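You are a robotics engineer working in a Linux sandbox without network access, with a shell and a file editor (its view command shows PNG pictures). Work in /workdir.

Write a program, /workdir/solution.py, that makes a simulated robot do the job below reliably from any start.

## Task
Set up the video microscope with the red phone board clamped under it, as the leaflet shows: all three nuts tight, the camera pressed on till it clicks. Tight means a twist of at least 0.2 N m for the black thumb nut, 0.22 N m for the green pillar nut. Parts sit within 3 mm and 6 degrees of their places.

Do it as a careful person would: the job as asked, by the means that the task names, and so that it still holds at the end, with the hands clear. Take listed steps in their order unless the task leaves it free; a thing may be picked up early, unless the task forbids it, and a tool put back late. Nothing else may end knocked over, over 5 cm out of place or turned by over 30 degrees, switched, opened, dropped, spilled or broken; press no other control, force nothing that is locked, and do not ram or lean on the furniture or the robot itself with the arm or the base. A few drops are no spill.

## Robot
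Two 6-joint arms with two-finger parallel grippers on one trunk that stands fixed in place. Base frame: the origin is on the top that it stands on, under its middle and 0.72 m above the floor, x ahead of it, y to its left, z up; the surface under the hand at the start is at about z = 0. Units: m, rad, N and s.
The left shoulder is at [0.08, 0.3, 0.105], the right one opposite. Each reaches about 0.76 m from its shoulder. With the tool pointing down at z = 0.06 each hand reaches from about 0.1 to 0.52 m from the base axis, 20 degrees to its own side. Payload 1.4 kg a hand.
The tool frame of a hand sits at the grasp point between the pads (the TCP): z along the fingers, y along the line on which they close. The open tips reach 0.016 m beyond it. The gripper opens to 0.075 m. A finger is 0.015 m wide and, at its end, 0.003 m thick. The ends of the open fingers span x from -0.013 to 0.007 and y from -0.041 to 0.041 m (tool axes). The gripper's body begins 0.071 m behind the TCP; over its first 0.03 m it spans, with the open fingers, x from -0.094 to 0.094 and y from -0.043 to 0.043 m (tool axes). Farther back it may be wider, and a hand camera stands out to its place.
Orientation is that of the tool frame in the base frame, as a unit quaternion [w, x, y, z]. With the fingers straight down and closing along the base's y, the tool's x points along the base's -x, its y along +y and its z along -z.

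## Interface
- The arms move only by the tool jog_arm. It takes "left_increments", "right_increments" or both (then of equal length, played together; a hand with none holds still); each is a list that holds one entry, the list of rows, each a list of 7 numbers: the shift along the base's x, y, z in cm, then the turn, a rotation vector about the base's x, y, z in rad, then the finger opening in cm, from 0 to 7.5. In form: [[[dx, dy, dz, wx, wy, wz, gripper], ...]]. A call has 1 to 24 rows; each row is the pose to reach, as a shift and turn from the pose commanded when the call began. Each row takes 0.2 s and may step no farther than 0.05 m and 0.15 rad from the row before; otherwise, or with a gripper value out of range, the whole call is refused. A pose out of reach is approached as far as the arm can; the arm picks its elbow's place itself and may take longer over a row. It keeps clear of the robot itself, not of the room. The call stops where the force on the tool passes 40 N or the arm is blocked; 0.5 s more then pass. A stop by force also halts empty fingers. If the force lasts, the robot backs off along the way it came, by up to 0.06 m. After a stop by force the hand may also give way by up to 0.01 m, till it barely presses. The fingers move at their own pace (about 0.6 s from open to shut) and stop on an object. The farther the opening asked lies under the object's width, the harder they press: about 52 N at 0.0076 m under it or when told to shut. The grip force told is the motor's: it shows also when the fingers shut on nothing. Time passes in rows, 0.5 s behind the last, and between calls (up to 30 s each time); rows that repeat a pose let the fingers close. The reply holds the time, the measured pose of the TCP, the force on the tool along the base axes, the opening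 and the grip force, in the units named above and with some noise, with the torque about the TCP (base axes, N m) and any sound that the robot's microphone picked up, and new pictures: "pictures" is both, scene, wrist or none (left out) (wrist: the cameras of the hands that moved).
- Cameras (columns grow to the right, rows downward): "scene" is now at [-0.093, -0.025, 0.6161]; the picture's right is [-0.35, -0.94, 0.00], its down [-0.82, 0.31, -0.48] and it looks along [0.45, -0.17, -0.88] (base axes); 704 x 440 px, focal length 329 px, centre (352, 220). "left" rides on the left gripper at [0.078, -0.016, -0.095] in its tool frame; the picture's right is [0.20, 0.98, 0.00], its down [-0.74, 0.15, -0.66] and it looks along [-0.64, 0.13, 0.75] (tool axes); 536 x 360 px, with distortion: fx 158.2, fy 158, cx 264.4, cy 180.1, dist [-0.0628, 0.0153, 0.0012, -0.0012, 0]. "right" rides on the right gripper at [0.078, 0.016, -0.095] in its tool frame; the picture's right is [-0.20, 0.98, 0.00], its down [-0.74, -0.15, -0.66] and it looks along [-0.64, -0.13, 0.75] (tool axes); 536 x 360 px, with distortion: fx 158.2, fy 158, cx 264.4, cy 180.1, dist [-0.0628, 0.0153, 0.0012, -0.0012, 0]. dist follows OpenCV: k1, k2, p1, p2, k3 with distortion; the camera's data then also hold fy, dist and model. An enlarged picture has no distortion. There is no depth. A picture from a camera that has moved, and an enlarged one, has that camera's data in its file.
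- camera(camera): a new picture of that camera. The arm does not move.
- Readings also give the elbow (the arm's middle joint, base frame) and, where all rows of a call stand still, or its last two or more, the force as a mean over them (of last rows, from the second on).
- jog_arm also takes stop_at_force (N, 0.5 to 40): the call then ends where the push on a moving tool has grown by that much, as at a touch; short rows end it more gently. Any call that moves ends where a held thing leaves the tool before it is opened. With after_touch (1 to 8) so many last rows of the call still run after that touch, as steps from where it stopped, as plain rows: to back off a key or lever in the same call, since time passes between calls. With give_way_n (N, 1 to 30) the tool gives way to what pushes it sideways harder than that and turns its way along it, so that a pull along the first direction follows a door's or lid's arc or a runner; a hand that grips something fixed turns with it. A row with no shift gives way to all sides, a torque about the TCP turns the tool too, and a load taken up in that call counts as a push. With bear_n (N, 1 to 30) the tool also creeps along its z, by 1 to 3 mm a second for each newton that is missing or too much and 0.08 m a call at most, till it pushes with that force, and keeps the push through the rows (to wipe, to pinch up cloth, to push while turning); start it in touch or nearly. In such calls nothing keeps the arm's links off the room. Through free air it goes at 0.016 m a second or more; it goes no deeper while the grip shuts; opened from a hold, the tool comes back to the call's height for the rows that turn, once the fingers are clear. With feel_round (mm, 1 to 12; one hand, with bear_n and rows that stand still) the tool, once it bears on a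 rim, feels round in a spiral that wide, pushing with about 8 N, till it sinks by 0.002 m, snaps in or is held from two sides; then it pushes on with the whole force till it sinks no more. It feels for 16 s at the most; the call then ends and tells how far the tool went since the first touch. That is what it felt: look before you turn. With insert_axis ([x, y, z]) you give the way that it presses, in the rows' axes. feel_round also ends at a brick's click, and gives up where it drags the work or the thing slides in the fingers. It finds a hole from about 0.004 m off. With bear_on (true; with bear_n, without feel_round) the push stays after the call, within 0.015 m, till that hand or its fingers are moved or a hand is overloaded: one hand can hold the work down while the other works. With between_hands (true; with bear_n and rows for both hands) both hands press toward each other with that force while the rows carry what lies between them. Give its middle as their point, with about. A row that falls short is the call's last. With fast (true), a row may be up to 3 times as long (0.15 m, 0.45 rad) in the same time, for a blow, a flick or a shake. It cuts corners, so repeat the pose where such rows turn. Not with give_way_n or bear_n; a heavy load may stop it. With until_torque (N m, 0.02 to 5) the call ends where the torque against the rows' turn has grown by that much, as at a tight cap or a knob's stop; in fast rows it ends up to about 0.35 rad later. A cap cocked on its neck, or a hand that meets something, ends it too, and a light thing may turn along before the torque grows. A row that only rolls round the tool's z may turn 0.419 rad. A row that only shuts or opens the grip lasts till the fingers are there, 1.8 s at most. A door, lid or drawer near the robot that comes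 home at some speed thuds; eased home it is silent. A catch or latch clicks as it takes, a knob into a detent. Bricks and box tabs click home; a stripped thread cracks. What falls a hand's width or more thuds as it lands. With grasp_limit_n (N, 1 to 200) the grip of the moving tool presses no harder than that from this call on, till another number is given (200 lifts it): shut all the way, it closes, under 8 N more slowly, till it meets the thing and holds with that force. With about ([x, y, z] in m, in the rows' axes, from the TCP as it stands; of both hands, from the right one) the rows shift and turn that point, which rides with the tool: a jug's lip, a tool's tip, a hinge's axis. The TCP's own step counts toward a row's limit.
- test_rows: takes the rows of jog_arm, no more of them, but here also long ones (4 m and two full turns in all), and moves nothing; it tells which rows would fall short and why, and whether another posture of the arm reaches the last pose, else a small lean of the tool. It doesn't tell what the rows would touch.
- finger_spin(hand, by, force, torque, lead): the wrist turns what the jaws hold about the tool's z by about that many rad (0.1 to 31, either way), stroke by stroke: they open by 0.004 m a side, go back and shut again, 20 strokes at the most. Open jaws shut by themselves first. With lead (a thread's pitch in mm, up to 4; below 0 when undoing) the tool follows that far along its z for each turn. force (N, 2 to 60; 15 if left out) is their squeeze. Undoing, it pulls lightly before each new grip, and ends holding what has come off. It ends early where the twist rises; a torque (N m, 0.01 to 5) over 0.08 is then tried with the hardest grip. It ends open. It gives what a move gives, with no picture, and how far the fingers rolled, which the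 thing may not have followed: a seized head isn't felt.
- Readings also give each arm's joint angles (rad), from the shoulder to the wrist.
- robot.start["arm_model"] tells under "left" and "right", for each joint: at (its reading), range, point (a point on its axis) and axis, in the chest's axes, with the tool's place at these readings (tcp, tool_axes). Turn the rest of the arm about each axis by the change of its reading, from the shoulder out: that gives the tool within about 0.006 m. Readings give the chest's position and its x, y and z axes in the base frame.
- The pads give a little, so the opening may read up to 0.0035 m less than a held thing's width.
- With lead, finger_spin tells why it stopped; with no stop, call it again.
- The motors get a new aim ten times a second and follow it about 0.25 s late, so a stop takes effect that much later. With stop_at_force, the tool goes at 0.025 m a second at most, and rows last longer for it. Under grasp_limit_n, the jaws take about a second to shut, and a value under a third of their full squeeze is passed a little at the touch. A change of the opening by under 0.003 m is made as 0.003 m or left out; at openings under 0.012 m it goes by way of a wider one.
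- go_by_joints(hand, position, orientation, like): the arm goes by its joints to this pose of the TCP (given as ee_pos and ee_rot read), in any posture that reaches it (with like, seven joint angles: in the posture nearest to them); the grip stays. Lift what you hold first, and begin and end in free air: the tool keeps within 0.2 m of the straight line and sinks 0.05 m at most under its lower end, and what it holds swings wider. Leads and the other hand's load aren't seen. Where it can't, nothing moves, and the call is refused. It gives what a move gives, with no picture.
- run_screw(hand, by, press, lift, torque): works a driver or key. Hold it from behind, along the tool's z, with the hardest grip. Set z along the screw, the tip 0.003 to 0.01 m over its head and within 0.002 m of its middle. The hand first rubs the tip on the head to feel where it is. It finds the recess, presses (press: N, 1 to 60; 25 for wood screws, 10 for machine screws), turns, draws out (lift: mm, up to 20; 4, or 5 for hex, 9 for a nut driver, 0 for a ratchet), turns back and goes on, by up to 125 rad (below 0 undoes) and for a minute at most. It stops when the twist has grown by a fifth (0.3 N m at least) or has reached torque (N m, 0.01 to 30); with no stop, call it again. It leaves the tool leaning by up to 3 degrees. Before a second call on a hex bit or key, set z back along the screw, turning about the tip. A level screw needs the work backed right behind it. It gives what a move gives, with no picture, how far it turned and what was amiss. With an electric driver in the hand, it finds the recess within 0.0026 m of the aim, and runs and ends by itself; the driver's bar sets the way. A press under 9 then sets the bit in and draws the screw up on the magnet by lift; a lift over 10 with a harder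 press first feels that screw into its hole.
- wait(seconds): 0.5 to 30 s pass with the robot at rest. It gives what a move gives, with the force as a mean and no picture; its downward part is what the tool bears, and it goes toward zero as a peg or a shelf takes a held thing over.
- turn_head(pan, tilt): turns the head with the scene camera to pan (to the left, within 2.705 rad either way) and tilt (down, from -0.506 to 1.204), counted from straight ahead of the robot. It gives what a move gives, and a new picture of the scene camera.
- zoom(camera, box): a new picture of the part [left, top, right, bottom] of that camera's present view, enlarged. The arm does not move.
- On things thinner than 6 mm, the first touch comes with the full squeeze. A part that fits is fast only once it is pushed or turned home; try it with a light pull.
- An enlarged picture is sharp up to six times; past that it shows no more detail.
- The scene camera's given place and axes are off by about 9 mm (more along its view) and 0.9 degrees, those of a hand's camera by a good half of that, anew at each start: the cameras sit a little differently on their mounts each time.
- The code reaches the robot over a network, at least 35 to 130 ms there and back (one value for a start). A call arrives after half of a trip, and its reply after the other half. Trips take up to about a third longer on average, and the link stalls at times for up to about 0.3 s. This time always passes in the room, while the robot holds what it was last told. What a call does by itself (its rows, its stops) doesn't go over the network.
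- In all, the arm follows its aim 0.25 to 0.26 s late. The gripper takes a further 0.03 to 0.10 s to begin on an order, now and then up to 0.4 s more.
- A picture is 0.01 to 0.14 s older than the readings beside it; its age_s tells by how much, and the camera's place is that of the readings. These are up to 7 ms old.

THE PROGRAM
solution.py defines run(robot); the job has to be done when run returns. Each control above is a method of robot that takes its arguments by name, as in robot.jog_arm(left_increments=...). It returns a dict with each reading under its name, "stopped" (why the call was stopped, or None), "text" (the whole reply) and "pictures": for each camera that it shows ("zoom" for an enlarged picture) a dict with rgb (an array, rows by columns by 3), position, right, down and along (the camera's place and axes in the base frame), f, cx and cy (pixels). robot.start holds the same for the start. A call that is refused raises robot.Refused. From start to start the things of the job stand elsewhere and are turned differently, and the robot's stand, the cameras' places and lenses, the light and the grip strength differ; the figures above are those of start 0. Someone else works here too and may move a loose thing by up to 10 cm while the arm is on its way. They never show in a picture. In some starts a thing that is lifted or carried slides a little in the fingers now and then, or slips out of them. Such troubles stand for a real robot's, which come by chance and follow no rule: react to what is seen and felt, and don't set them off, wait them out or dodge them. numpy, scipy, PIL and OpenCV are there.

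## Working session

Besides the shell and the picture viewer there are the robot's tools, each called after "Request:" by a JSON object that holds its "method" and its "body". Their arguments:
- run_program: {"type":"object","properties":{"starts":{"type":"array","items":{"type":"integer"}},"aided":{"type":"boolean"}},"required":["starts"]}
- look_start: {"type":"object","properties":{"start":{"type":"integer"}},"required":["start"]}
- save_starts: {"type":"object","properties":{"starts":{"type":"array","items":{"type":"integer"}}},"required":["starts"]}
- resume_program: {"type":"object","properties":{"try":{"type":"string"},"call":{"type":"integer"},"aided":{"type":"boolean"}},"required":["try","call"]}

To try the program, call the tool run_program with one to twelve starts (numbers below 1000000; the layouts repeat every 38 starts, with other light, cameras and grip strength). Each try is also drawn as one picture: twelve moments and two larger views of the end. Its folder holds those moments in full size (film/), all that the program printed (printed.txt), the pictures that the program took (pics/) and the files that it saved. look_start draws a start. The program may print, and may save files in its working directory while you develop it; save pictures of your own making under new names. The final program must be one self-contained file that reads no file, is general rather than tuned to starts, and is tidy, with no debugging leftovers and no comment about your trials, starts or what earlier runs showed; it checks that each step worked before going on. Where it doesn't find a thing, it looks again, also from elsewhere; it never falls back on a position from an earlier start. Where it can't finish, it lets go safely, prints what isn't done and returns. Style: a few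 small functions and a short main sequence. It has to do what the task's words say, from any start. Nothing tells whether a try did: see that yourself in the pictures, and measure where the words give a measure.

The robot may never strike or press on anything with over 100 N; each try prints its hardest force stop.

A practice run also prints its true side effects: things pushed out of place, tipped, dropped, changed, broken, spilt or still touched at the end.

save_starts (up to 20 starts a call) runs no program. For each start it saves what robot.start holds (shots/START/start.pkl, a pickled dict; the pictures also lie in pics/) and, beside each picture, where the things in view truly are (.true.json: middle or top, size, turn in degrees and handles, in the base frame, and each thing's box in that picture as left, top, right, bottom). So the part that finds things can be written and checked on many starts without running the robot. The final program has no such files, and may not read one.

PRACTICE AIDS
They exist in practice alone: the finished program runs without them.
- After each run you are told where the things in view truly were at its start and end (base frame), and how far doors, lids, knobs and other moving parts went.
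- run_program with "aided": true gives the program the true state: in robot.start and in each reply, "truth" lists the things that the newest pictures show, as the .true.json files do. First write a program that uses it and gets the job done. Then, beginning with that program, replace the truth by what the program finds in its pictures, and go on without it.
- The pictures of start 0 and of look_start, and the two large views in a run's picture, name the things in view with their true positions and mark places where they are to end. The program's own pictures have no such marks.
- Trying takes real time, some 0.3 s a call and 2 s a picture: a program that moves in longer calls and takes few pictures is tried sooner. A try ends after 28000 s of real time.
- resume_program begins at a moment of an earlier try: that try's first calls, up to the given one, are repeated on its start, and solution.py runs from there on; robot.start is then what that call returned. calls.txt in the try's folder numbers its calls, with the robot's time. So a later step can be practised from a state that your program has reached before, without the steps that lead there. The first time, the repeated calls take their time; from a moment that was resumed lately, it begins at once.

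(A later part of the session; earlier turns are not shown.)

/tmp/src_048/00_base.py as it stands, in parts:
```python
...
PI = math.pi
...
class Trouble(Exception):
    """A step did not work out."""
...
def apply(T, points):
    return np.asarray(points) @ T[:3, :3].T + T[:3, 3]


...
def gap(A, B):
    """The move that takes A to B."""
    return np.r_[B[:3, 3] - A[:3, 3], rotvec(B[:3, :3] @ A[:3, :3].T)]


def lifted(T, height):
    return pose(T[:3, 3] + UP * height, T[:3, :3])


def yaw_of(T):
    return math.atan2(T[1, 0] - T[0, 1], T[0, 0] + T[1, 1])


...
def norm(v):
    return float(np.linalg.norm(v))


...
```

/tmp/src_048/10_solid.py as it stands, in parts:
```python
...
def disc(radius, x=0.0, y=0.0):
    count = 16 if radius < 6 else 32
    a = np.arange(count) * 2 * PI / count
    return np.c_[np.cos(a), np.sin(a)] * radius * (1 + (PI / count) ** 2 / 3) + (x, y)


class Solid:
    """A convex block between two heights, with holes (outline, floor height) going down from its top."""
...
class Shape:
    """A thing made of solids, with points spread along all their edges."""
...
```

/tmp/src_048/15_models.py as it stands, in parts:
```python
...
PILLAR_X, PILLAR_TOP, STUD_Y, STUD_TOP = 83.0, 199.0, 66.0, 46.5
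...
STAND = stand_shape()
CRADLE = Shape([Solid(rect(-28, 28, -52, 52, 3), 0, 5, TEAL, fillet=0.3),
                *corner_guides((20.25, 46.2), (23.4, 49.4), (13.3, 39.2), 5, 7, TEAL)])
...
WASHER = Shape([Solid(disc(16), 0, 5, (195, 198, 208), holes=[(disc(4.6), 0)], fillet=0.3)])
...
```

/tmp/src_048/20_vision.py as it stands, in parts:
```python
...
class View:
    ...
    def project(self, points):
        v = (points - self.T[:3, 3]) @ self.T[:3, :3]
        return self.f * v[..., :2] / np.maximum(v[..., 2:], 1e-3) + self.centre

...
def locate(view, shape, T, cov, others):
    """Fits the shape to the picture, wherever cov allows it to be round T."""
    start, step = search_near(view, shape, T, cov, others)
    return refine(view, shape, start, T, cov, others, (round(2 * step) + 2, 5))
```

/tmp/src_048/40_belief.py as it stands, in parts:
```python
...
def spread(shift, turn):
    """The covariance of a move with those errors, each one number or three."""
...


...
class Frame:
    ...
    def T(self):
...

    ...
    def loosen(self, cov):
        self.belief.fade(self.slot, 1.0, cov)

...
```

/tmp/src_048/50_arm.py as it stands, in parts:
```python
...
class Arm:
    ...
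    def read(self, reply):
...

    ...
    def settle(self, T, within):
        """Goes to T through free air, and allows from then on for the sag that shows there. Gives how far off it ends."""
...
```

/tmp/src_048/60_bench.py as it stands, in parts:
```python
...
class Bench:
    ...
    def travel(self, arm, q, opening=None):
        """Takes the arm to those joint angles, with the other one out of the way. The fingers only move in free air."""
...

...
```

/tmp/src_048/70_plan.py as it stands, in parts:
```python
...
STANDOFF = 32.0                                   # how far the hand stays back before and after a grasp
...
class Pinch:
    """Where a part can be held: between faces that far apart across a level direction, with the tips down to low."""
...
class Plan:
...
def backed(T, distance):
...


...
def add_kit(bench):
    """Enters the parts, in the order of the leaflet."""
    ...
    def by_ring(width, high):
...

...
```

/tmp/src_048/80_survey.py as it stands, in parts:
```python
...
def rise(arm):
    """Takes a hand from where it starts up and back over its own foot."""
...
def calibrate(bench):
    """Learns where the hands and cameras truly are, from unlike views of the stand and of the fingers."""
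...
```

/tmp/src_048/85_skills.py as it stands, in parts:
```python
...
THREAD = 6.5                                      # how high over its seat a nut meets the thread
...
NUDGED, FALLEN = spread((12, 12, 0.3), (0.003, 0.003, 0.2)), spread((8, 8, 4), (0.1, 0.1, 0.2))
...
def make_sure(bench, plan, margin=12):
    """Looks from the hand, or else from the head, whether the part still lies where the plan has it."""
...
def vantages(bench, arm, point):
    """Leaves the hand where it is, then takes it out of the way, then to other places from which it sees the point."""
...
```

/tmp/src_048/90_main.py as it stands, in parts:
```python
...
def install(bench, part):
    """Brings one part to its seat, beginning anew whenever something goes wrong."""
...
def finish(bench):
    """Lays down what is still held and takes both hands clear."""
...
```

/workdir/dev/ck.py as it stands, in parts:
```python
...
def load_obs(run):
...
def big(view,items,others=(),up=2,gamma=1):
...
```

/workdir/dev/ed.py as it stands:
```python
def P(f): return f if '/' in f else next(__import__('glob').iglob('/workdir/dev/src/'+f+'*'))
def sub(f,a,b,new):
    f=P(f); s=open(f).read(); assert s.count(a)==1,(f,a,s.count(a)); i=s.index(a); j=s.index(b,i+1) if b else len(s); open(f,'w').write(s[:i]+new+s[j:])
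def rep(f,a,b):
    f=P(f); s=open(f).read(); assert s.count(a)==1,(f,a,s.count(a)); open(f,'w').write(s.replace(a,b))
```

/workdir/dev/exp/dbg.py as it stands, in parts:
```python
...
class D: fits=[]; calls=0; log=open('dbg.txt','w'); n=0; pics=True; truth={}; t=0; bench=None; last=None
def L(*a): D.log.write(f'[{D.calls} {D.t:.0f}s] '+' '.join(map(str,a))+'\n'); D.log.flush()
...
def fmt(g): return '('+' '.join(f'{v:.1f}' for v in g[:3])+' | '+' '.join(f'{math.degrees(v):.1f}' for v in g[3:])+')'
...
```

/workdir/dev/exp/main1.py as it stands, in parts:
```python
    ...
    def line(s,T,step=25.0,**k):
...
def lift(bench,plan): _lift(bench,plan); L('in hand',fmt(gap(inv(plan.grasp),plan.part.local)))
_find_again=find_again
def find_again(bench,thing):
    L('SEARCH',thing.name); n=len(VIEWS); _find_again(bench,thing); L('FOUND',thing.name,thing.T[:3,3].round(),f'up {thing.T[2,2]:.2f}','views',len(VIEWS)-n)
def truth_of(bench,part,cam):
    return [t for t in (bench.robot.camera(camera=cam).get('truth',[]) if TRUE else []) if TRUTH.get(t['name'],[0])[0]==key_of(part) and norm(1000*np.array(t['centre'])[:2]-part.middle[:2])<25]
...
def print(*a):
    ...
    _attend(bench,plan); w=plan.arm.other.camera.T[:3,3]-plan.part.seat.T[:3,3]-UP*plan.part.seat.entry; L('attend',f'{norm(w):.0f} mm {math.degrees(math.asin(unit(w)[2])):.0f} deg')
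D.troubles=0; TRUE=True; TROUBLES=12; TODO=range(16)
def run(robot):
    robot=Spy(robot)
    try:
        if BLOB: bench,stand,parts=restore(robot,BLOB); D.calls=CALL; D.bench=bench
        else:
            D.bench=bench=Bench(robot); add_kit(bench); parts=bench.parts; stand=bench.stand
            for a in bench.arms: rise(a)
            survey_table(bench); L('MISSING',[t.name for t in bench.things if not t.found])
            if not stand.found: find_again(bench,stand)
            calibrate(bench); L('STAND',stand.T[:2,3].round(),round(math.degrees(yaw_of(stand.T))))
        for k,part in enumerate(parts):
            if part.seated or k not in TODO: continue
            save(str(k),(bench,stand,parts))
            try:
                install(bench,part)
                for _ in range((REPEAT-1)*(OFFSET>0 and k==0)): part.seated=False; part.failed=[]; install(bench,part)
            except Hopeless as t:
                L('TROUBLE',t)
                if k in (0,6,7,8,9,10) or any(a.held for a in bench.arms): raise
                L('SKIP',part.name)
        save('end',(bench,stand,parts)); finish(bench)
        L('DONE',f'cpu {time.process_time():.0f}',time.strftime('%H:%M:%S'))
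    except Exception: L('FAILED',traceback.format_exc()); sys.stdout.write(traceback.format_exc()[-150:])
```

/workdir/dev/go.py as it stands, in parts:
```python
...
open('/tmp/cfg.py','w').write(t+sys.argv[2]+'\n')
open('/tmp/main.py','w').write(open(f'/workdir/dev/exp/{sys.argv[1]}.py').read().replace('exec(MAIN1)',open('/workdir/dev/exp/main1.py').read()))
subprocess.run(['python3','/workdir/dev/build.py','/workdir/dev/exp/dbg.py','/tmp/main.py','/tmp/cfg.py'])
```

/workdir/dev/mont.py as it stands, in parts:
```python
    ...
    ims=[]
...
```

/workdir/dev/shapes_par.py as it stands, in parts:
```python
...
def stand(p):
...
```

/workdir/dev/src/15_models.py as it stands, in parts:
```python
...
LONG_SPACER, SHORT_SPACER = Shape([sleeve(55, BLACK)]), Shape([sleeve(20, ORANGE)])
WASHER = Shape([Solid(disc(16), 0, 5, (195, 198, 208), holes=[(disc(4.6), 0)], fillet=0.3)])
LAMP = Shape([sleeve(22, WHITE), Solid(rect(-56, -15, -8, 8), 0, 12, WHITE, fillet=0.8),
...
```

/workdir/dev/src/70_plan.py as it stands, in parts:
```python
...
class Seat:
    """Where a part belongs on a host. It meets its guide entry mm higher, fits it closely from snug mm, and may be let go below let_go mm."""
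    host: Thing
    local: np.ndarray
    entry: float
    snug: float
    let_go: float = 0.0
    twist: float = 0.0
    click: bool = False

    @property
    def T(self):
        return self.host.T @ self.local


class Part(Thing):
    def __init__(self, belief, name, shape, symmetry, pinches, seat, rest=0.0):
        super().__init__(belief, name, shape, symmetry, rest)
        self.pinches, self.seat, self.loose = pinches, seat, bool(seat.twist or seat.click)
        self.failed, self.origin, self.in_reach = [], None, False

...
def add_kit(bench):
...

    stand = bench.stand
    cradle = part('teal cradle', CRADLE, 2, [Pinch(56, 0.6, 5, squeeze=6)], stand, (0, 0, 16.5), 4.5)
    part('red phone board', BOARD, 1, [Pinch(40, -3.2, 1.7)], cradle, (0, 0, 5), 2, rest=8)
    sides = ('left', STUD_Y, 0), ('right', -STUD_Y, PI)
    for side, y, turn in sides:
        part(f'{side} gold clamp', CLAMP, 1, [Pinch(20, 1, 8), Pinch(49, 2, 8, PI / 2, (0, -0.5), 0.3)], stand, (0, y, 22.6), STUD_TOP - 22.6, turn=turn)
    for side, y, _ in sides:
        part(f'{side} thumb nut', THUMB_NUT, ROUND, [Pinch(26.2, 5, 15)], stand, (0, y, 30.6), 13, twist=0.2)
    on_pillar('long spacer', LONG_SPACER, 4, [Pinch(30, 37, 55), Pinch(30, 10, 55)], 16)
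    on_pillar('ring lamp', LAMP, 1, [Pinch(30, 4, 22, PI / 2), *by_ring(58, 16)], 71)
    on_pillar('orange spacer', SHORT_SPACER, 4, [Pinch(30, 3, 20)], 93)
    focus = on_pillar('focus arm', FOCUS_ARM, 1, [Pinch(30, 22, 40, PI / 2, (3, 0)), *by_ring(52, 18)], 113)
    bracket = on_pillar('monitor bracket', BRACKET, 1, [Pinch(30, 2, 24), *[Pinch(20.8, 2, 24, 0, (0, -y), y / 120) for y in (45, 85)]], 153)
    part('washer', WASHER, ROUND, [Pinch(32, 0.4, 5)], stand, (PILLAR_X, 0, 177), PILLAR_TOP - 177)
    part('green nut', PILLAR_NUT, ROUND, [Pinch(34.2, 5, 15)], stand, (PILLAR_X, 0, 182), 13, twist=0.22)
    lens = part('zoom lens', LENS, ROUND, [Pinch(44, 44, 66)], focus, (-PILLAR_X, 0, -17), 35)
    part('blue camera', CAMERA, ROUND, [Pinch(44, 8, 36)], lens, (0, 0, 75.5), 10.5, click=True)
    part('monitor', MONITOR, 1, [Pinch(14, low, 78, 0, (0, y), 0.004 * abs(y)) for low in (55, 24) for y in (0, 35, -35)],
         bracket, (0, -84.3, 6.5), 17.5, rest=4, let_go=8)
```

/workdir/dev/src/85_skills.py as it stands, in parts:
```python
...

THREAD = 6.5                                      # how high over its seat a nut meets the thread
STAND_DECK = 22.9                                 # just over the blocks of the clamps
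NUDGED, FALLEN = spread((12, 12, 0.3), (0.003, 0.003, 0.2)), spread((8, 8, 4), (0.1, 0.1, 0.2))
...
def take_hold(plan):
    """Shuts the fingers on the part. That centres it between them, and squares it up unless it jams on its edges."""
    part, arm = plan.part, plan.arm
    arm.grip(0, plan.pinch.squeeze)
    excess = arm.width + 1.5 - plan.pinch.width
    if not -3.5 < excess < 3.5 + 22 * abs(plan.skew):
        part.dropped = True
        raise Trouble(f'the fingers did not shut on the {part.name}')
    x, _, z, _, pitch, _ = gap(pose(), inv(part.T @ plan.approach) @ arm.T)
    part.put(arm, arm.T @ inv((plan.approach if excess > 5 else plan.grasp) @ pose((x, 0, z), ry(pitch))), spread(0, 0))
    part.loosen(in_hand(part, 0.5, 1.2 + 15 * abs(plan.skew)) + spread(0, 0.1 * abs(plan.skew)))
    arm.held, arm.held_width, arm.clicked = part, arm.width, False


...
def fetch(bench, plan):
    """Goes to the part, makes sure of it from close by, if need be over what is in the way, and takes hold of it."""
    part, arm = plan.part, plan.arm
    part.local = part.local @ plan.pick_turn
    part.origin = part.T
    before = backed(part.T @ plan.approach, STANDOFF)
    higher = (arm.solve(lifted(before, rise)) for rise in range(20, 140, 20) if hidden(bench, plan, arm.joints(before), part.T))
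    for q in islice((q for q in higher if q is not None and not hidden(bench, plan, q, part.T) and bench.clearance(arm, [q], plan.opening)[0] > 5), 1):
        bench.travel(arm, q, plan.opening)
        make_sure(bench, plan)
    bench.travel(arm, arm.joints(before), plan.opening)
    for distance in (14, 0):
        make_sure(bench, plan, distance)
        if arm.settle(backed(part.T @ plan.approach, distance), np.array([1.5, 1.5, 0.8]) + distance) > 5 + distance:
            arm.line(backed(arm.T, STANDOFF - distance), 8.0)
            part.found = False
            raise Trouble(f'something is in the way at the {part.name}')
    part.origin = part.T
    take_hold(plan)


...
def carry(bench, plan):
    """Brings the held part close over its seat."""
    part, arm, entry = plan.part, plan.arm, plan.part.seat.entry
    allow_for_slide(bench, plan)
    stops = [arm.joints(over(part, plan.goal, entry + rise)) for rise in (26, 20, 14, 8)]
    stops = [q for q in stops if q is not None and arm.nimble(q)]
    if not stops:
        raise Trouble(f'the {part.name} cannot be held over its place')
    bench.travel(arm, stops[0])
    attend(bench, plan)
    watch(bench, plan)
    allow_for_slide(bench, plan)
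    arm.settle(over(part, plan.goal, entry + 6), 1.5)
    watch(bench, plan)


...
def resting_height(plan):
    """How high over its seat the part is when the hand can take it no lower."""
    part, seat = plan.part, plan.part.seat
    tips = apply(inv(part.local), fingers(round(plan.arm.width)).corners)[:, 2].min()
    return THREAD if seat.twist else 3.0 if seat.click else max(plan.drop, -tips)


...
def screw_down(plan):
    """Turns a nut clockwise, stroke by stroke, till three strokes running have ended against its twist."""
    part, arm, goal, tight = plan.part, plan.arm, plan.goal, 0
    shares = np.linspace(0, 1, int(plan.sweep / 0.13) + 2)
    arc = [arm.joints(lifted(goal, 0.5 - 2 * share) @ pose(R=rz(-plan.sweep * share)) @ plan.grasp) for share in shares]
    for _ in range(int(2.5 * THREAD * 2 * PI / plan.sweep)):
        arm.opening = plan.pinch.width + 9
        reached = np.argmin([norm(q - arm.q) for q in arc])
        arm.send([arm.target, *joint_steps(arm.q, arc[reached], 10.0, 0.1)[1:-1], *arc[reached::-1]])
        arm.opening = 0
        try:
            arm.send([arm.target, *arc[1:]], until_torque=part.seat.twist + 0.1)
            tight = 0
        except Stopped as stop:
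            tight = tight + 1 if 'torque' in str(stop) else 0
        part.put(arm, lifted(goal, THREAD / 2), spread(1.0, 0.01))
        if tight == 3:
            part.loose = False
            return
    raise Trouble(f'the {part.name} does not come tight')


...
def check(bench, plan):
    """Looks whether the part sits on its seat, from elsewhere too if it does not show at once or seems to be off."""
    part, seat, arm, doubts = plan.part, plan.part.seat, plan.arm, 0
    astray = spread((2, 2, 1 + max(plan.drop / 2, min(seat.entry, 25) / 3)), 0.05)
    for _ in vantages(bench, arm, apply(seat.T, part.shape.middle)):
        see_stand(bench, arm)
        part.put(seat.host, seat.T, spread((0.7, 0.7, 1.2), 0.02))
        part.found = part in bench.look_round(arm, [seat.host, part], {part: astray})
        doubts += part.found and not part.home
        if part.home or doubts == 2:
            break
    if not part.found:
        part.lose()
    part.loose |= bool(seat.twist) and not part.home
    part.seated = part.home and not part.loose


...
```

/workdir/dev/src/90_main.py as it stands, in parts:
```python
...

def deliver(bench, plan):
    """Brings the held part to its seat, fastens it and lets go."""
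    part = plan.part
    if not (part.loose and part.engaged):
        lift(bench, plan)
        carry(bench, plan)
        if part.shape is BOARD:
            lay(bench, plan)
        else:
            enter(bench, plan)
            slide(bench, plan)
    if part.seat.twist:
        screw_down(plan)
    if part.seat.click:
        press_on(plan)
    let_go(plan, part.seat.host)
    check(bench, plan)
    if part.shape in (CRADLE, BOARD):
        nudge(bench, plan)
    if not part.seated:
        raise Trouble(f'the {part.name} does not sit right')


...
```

```bash
cd /workdir; awk -F'[][ ]' '$2>=819 && $2<=856' runs/048_start6/dbg.txt | cut -c1-190; grep -h -B3 "FELT" runs/048_start{1,4,7}/dbg.txt | grep "WIGGLE\|FELT" | cut -c1-120
```

```text
[819 1555s] RESULT monitor bracket True (0.0 0.8 1.6 | 2.7 -0.4 0.1) TRUE [148. 179.]
[819 1555s] CHECKPOINT 11 819
[819 1555s] ===== washer left pinch 0 tilt 40 drop 0 sweep 0 cost 0.8  from [421. -15.  -0.] cpu 1
[822 1565s]   grip (45,) width 44.9 squeeze 0.0
[824 1570s] see#492 l washer: ok sc 0.74 n 129 moved (3.9 -4.2 -2.0 | -1.2 -0.2 0.7) sd (2.9 2.9 2.9 | 0.5 0.5 3.2) px/mm 5.6
[825 1573s]   settle l 1 calls, miss (-0.3 -0.7 -0.3 | 0.1 0.2 0.2) F [ 0.  -0.3 -0.2] sag 
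[826 1573s] see#493 l washer: ok sc 0.64 n 128 moved (3.1 -1.2 0.7 | -0.1 -0.5 -1.7) sd (1.9 1.7 1.0 | 0.3 0.3 3.0) px/mm 6.1
[829 1580s]   settle l 3 calls, miss (0.8 -1.1 3.3 | -0.3 -0.5 -0.1) F [-1.5  0.8  2.5] sag [ 3. 10. 14. -4.  2.  6.]
[830 1582s] MOVED thick silver washer [409.   8.   3.] [0.0, 0.005]
[830 1582s]   grip (0, 200) width 0.0 squeeze 46.2
[830 1582s] TROUBLE the fingers did not shut on the washer; trying again in ['fetch', 'take_hold']
[831 1584s]   grip (45,) width 44.9 squeeze 0.0
[831 1584s] ===== washer right pinch 0 tilt 40 drop 0 sweep 0 cost 1.0  from [424. -15.  -0.] cpu 2
[835 1595s]   grip (45,) width 45.1 squeeze 0.1
[838 1604s] see#494 r washer: ok sc 0.74 n 131 moved (-9.8 15.8 -0.2 | -1.1 -0.1 1.5) sd (5.0 5.5 2.4 | 0.6 0.6 2.9) px/mm 5.9
[839 1607s]   settle r 1 calls, miss (0.8 -0.1 1.5 | -0.1 -0.1 0.3) F [ 0.2  0.3 -0.4] sag 
[840 1607s] see#495 r washer: ok sc 0.77 n 125 moved (-0.4 0.2 0.0 | 0.2 -0.1 -1.5) sd (1.7 1.8 0.8 | 0.3 0.4 2.9) px/mm 6.0
[843 1615s]   settle r 3 calls, miss (1.1 0.2 2.8 | 0.1 -0.4 -0.1) F [-0.6 -0.6  1.8] sag [ -3.  14.   2.   2. -10.  10.]
[844 1617s] MOVED thick silver washer [399.  24.   3.] [0.0, 0.005]
[844 1617s]   grip (0, 200) width 0.0 squeeze 46.0
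[844 1617s] TROUBLE the fingers did not shut on the washer; trying again in ['fetch', 'take_hold']
[845 1618s]   grip (45,) width 45.1 squeeze 0.1
[845 1618s] ===== washer left pinch 0 tilt 40 drop 0 sweep 0 cost 1.5  from [418.  -7.   0.] cpu 2
[849 1632s] see#496 l washer: ok sc 0.52 n 135 moved (-13.7 26.1 -3.4 | -0.1 -0.2 3.5) sd (5.8 6.4 4.5 | 1.4 1.2 2.8) px/mm 6.3
[849 1632s] TROUBLE the washer is not where it was; trying again in ['fetch', 'make_sure']
[849 1632s] ===== washer right pinch 0 tilt 30 drop 0 sweep 0 cost 1.6  from [405.  14.  -1.] cpu 2
[853 1648s] see#497 r washer: ok sc 0.53 n 119 moved (-1.8 8.7 -0.1 | 1.6 0.1 0.6) sd (3.6 3.8 3.4 | 0.8 0.7 2.3) px/mm 5.3
[854 1651s]   settle r 1 calls, miss (-0.7 0.3 0.1 | -0.2 -0.1 0.7) F [-0.9 -0.2 -0.3] sag 
[855 1651s] see#498 r washer: ok sc 0.51 n 105 moved (-0.9 0.3 1.1 | 0.2 0.4 0.3) sd (1.9 1.5 0.9 | 0.4 0.4 2.1) px/mm 5.9
[279 459s] WIGGLE thumb hop (0.5 0.3 5.8 | -0.0 -0.2 0.2) level 13.0 rest 6.5 F [ 0.  -0.6  1.8]
[280 461s] FELT (0.4 0.1 5.5 | -0.1 -0.2 0.1) F [-1.6  1.2  7.5]
[369 698s] WIGGLE thumb hop (3.2 -0.6 13.6 | -0.2 -0.6 0.6) level 13.0 rest 6.5 F [ 0.9 -0.6  6.7]
[372 707s] WIGGLE thumb ros (-0.1 0.4 7.9 | -0.4 -0.3 0.4) level 13.0 rest 6.5 F [0.6 0.4 0.2]
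[373 709s] FELT (0.0 -0.0 5.5 | -0.6 -0.4 0.5) F [ 1.6 -1.3  6.2]
[780 1422s] WIGGLE green hop (-0.7 -1.1 7.9 | -0.2 0.1 -0.3) level 13.0 rest 6.5 F [ 3.2 -2.6  6.4]
[781 1424s] FELT (-0.2 0.2 7.2 | -0.4 -0.9 -1.3) F [ 1.6 -3.9  9.2]
[258 376s] WIGGLE thumb hop (-0.6 -0.1 6.2 | 0.2 -0.1 0.2) level 13.0 rest 6.5 F [-0.3 -0.5  0.7]
[259 378s] FELT (-0.2 -0.6 5.8 | 0.1 -0.1 0.2) F [-0.7 -0.6  5.1]
[340 611s] WIGGLE thumb hop (-0.7 0.0 6.0 | -0.1 0.6 0.5) level 13.0 rest 6.5 F [ 0.6 -1.3  0.6]
[341 613s] FELT (0.5 0.4 5.7 | -0.5 0.2 0.8) F [ 0.5 -5.7  3.8]
[796 1444s] WIGGLE green hop (0.3 0.1 8.3 | -0.2 -0.1 0.0) level 13.0 rest 6.5 F [2.5 1.6 2.2]
[797 1445s] FELT (-0.1 0.7 8.2 | 0.5 -1.4 0.0) F [0.9 0.6 4.5]
[253 377s] WIGGLE thumb hop (-1.0 -0.6 6.2 | 0.2 0.3 -0.2) level 13.0 rest 6.5 F [ 0.6 -3.6  1.4]
[254 378s] FELT (-1.3 -0.6 5.6 | 0.2 0.2 -0.4) F [ 0.7 -2.1  5. ]
[340 623s] WIGGLE thumb hop (-0.1 -0.1 7.9 | -0.1 -0.0 -0.0) level 13.0 rest 6.5 F [ 0.  -0.7  0.6]
[341 625s] FELT (0.2 0.1 5.7 | -0.2 -0.1 -0.1) F [0.9 1.2 8.4]
[739 1351s] WIGGLE green hop (-0.4 -0.2 7.9 | -0.4 0.2 0.1) level 13.0 rest 6.5 F [ 0.8 -0.3  3.5]
[740 1353s] FELT (-0.5 1.2 7.5 | 0.7 -0.7 -0.4) F [ 1.3 -1.9  6. ]
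```

```bash
cd /workdir; python3 dev/mont.py 3 0.8 runs/048_start6/s049{2,3,4,5,6,7}.jpg
```

```text
(no output)
```

View /workdir/m.png

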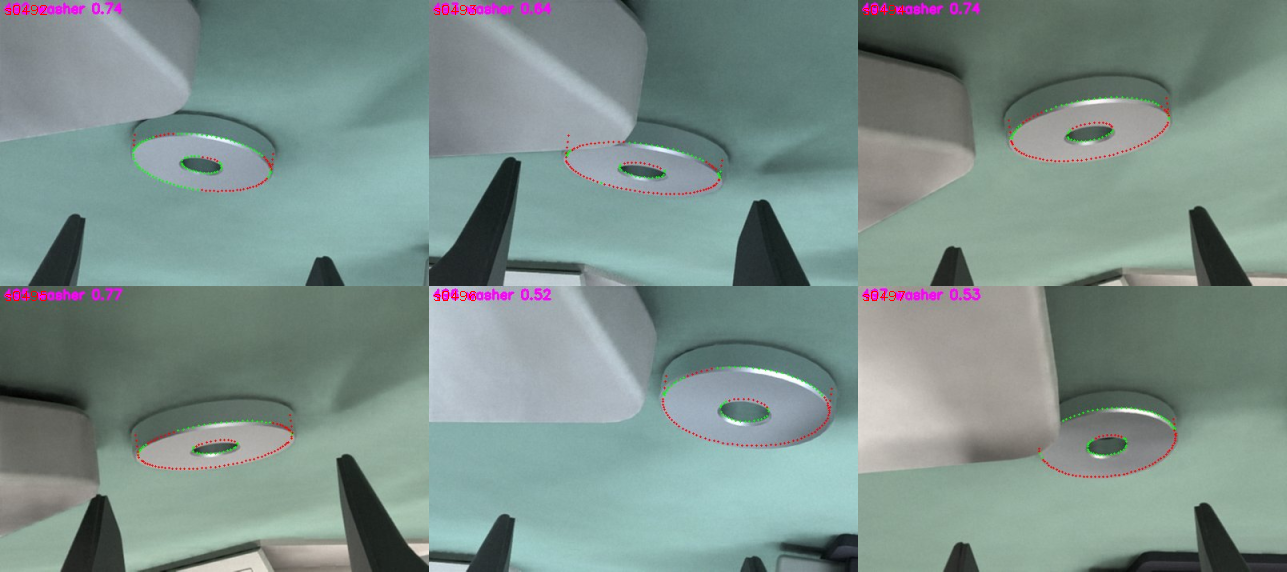

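```bash
cd /workdir; export OMP_NUM_THREADS=1; cat dev/ck.py; python3 - <<'EOF'
exec(open('/workdir/dev/ed.py').read())
rep('15',"holes=[(disc(4.6), 0)], fillet=0.3)","holes=[(disc(4.6), 0)], fillet=0.3, metal=True)")
rep('70','''    """Where a part belongs on a host. It meets its guide entry mm higher, fits it closely from snug mm, and may be let go below let_go mm."""''',
'''    """Where a part belongs on a host.

    The part meets its guide entry mm higher, fits it closely from snug mm and may be let go below let_go mm.
    A nut meets its thread at thread mm and needs that twist in N m.
    """''')
rep('70','''    twist: float = 0.0
''','''    thread: float = 0.0
    twist: float = 0.0
''')
rep('70','''        return self.host.T @ self.local

''','''        return self.host.T @ self.local

    def allow_for_play(self):
        """A host that sits on a long guide itself may have rocked on it."""
        if self.host.shape not in (STAND, CRADLE):
            self.host.loosen(spread((0.15, 0.15, 0.5), 0.015))

''')
rep('70',"(0, y, 30.6), 13, twist=0.2)","(0, y, 30.4), 13.2, thread=6.5, twist=0.2)")
rep('70',"(PILLAR_X, 0, 182), 13, twist=0.22)","(PILLAR_X, 0, 181), 14, thread=7.5, twist=0.22)")
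rep('70',"(PILLAR_X, 0, 177), PILLAR_TOP - 177)","(PILLAR_X, 0, 177.8), PILLAR_TOP - 177.8)")
rep('70',"by_ring(58, 16)], 71)","by_ring(58, 16)], 71.4)")
rep('70',"[Pinch(30, 3, 20)], 93)","[Pinch(30, 3, 20)], 93.5)")
rep('70',"by_ring(52, 18)], 113)","by_ring(52, 18)], 113.5)")
rep('70',"for y in (45, 85)]], 153)","for y in (45, 85)]], 153.8)")
rep('70',"(0, -84.3, 6.5), 17.5,","(0, -84.3, 6), 18,")
rep('85','''THREAD = 6.5                                      # how high over its seat a nut meets the thread
''','')
rep('85','return THREAD if seat.twist else 3.0 if seat.click else max(plan.drop, -tips)','return seat.thread or (3.0 if seat.click else max(plan.drop, -tips))')
rep('85','int(2.5 * THREAD * 2 * PI / plan.sweep)','int(2.5 * part.seat.thread * 2 * PI / plan.sweep)')
rep('85','lifted(goal, THREAD / 2)','lifted(goal, part.seat.thread / 2)')
rep('85','''    bench.travel(arm, stops[0])
''','''    bench.travel(arm, stops[0])
    part.seat.allow_for_play()
''')
rep('85','''    for _ in vantages(bench, arm, apply(seat.T, part.shape.middle)):
''','''    seat.allow_for_play()
    for _ in vantages(bench, arm, apply(seat.T, part.shape.middle)):
''')
rep('85','''        part.dropped = True
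        raise Trouble(f'the fingers did not shut''','''        part.dropped = True
        part.loosen(NUDGED)
        raise Trouble(f'the fingers did not shut''')
sub('85','    for distance in (14, 0):\n        make_sure','    part.origin = part.T\n    take_hold','''    for distance in (14, 0, 0):
        make_sure(bench, plan, distance)
        miss = arm.settle(backed(part.T @ plan.approach, distance), np.array([1.5, 1.5, 0.8]) + distance)
        if miss > 5 + distance:
            arm.line(backed(arm.T, STANDOFF - distance), 8.0)
            part.found = False
            raise Trouble(f'something is in the way at the {part.name}')
        if miss < 2.2 and not distance:
            break
''')
sub('90','def run(robot):',None,'''def run(robot):
    bench = Bench(robot)
    add_kit(bench)
    try:
        prepare(bench)
        for part in bench.parts:
            install(bench, part)
    except (Trouble, Hopeless) as trouble:
        print(f'Stopped: {trouble}. Not in place:', ', '.join(part.name for part in bench.parts if not part.seated))
    finish(bench)
''')
rep('90','def deliver(bench, plan):','''def prepare(bench):
    """Finds the stand and the parts, and learns the errors of the arms and cameras."""
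    for arm in bench.arms:
        rise(arm)
    survey_table(bench)
    if not bench.stand.found:
        find_again(bench, bench.stand)
    calibrate(bench)
    for part in bench.parts:
        if not part.found:
            search(bench, part)


def deliver(bench, plan):''')
f='/workdir/dev/exp/main1.py'
sub(f,'            for a in bench.arms: rise(a)','        for k,part in enumerate(parts):',"            prepare(bench); L('STAND',stand.T[:2,3].round(),round(math.degrees(yaw_of(stand.T))))\n")
rep(f,'D.troubles=0;','''_survey_table=survey_table
def survey_table(bench): _survey_table(bench); L('MISSING',[t.name for t in bench.things if not t.found])
D.troubles=0;''')
sub(f,'_find_again=find_again','def truth_of','''_search=search
def search(bench,thing):
    L('SEARCH',thing.name); n=len(VIEWS); r=_search(bench,thing); L('FOUND' if r else 'FOUND NOT',thing.name,thing.T[:3,3].round(),f'up {thing.T[2,2]:.2f}','views',len(VIEWS)-n); return r
''')
EOF
python3 - <<'EOF'
exec(open('/workdir/dev/ck.py').read())
import glob
W0=Shape([Solid(disc(16), 0, 5, (195, 198, 208), holes=[(disc(4.6), 0)], fillet=0.3)])
for r in sorted(glob.glob('/workdir/runs/048_start*')):
    out=[]
    for o in load_obs(r):
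        if o['name']!='washer': continue
        a,b=(locate(o['view'],sh,o['T'],o['cov'],o['others']) for sh in (W0,WASHER))
        out.append(f"{o['cam'][0]}{100*a.score:.0f}>{100*b.score:.0f}({norm(gap(a.T,b.T)[:3]):.1f})")
    print(r[-7:],*out)
EOF
```

```text
exec(open('/workdir/dev/lib.py').read())
os.chdir('/tmp'); exec(open('/workdir/dev/exp/dbg.py').read()); os.chdir('/workdir')
class Rob: pass
def load_ck(f): return restore(Rob(),base64.b64encode(open(f,'rb').read()))
def load_obs(run):
    out=[]
    with open(run+'/obs.pkl','rb') as f:
        while True:
            try: o=pickle.load(f)
            except EOFError: break
            C=o['C']; o['view']=View(dict(rgb=cv2.imdecode(o['jpg'],1),f=o['f'],cx=o['centre'][0]+.5,cy=o['centre'][1]+.5,position=C[:3,3]/1000,right=C[:3,0],down=C[:3,1],along=C[:3,2]))
            o['others']=[(SHAPES[n] if isinstance(n,str) else fingers(round(n[1]),n[2]),U) for n,U in o['others'] if isinstance(n,str) or 0<=n[1]<80]; out.append(o)
    return out
def big(view,items,others=(),up=2,gamma=1):
    im=cv2.resize(np.clip(255*(np.clip(view.rgb,0,255)/255)**gamma,0,255).astype('u1')[:,:,::-1],None,fx=up,fy=up,interpolation=cv2.INTER_CUBIC)
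    for shape,T in items:
        e=Edges(view,shape,T,others)
        if not len(e.local): continue
        px,off,w=e.peaks(T,5); good=(w*np.exp(-0.5*(off/1.3)**2)).max(1)>0.3
        for u,g in zip((px+.5)*up-.5,good): cv2.circle(im,(int(round(u[0])),int(round(u[1]))),1,(0,255,0) if g else (0,0,255),-1)
    return im
_start1 r92>92(0.5) r90>93(0.7) r61>68(1.4) r60>71(0.5) r66>81(0.3) l60>74(0.2) s76>96(0.2) r63>71(0.4) r74>82(0.2) l52>80(0.2) s67>92(0.1) r91>97(0.2) l80>85(1.0) s92>95(0.0) r91>97(0.1) l85>88(0.0) s95>97(0.0) r83>89(0.1) l86>91(0.0) s94>96(0.0)
start10 l74>82(1.8) l79>82(2.2) l76>81(0.3) l62>70(0.2) l68>77(0.3) r80>88(1.6) s59>63(0.3) l68>77(0.1) l65>75(0.1) l72>79(0.1) r70>95(0.2) l81>84(0.7) r65>89(0.8) s95>94(0.1) r89>91(0.2) l84>88(0.1) s94>97(0.0) r76>90(0.1) l82>86(0.0) s91>97(0.0)
start11 r100>98(0.6) r96>95(0.4) r83>92(0.1) s61>91(0.6) r84>91(1.3) r86>92(0.8) l53>78(0.2) s96>99(0.1) r82>93(1.2) r85>93(1.3) l56>79(0.1) s93>97(0.1) r85>91(1.0) l79>88(1.0) s92>98(0.2) r92>95(0.1) l81>91(0.1) s73>95(0.1) r81>86(0.0) l85>97(0.0) s90>94(0.0)
start14 r100>100(0.8) r100>96(0.3) r78>94(0.3) s84>98(0.4) r81>94(0.9) r88>95(0.9) l84>96(0.0) s87>90(0.1) r87>95(0.1) r83>94(1.8) r83>95(1.4) l68>91(0.3) s95>95(0.0) r91>94(0.5) l91>92(0.0) s89>93(0.2) r84>95(0.1) l91>93(0.0) s92>95(0.0) r87>92(0.1) l91>91(0.0) s84>93(0.1)
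_start4 l82>86(1.4) l78>80(2.1) l57>72(0.8) s100>98(0.1) l62>68(0.8) l68>85(0.3) r62>70(1.0) s73>74(0.0) l61>70(0.3) l68>80(0.4) r61>76(0.3) l82>90(1.5) r68>84(0.8) r90>92(0.0) l77>96(0.1) s83>92(0.1) r90>92(0.0) l76>93(0.1) s88>96(0.0)
_start5
_start6 l76>81(1.6) l63>61(4.9) r75>78(2.0) r77>82(4.3) l58>83(2.8) r53>81(1.8) r50>81(0.8) r67>82(0.3) r76>89(0.3) l83>89(0.3) s66>75(0.0) r72>87(0.1) r70>84(0.1) r75>90(0.0) l83>90(0.2) s63>75(0.0) r84>87(0.2) l85>97(0.0) s92>94(0.0) r87>92(0.1) l85>98(0.1) s94>97(0.0) r84>89(0.1) l84>97(0.1) s84>96(0.1)
_start7 r100>99(0.8) r98>95(0.4) r80>89(0.1) s55>89(0.1) r88>95(1.0) r89>96(0.8) l64>86(0.7) s89>99(0.4) r84>95(0.9) r84>95(0.8) l71>89(0.2) s77>99(0.5) r93>100(0.5) l94>95(0.0) s93>95(0.1) r90>90(0.1) l82>95(0.1) s92>96(0.0) r90>91(0.0) l84>97(0.1) s88>96(0.0)
```

```bash
cd /workdir; export OMP_NUM_THREADS=1; python3 - <<'EOF'
exec(open('/workdir/dev/ck.py').read())
W0=Shape([Solid(disc(16), 0, 5, (195, 198, 208), holes=[(disc(4.6), 0)], fillet=0.3)])
ims=[]
for o in load_obs('/workdir/runs/048_start6'):
    if o['n'] in (493,495):
        row=[]
        for sh in (W0,WASHER):
            f=locate(o['view'],sh,o['T'],o['cov'],o['others']); print(o['n'],fmt(gap(o['T'],f.T)),f.score, 'dist',norm(f.T[:3,3]-o['C'][:3,3]))
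            c=(o['view'].project(f.T[:3,3])*3).astype(int); row.append(big(o['view'],[(sh,f.T)],o['others'],up=3)[c[1]-110:c[1]+290,c[0]-400:c[0]+400])
        ims.append(np.hstack(row))
cv2.imwrite('/workdir/m.png',np.vstack(ims))
EOF
```

```text
493 (0.5 -0.4 -0.2 | 0.0 -0.1 -0.8) 0.6349315258589973 dist 156.81615951711407
493 (-3.1 2.2 1.8 | 0.6 0.2 0.7) 0.6088571615310082 dist 151.93926609187912
495 (0.2 -0.2 -0.0 | 0.0 -0.2 -1.6) 0.7655995494750676 dist 156.30789359283995
495 (-2.6 2.8 1.5 | 1.0 0.3 -0.0) 0.8227365000026882 dist 151.98448244907678
```

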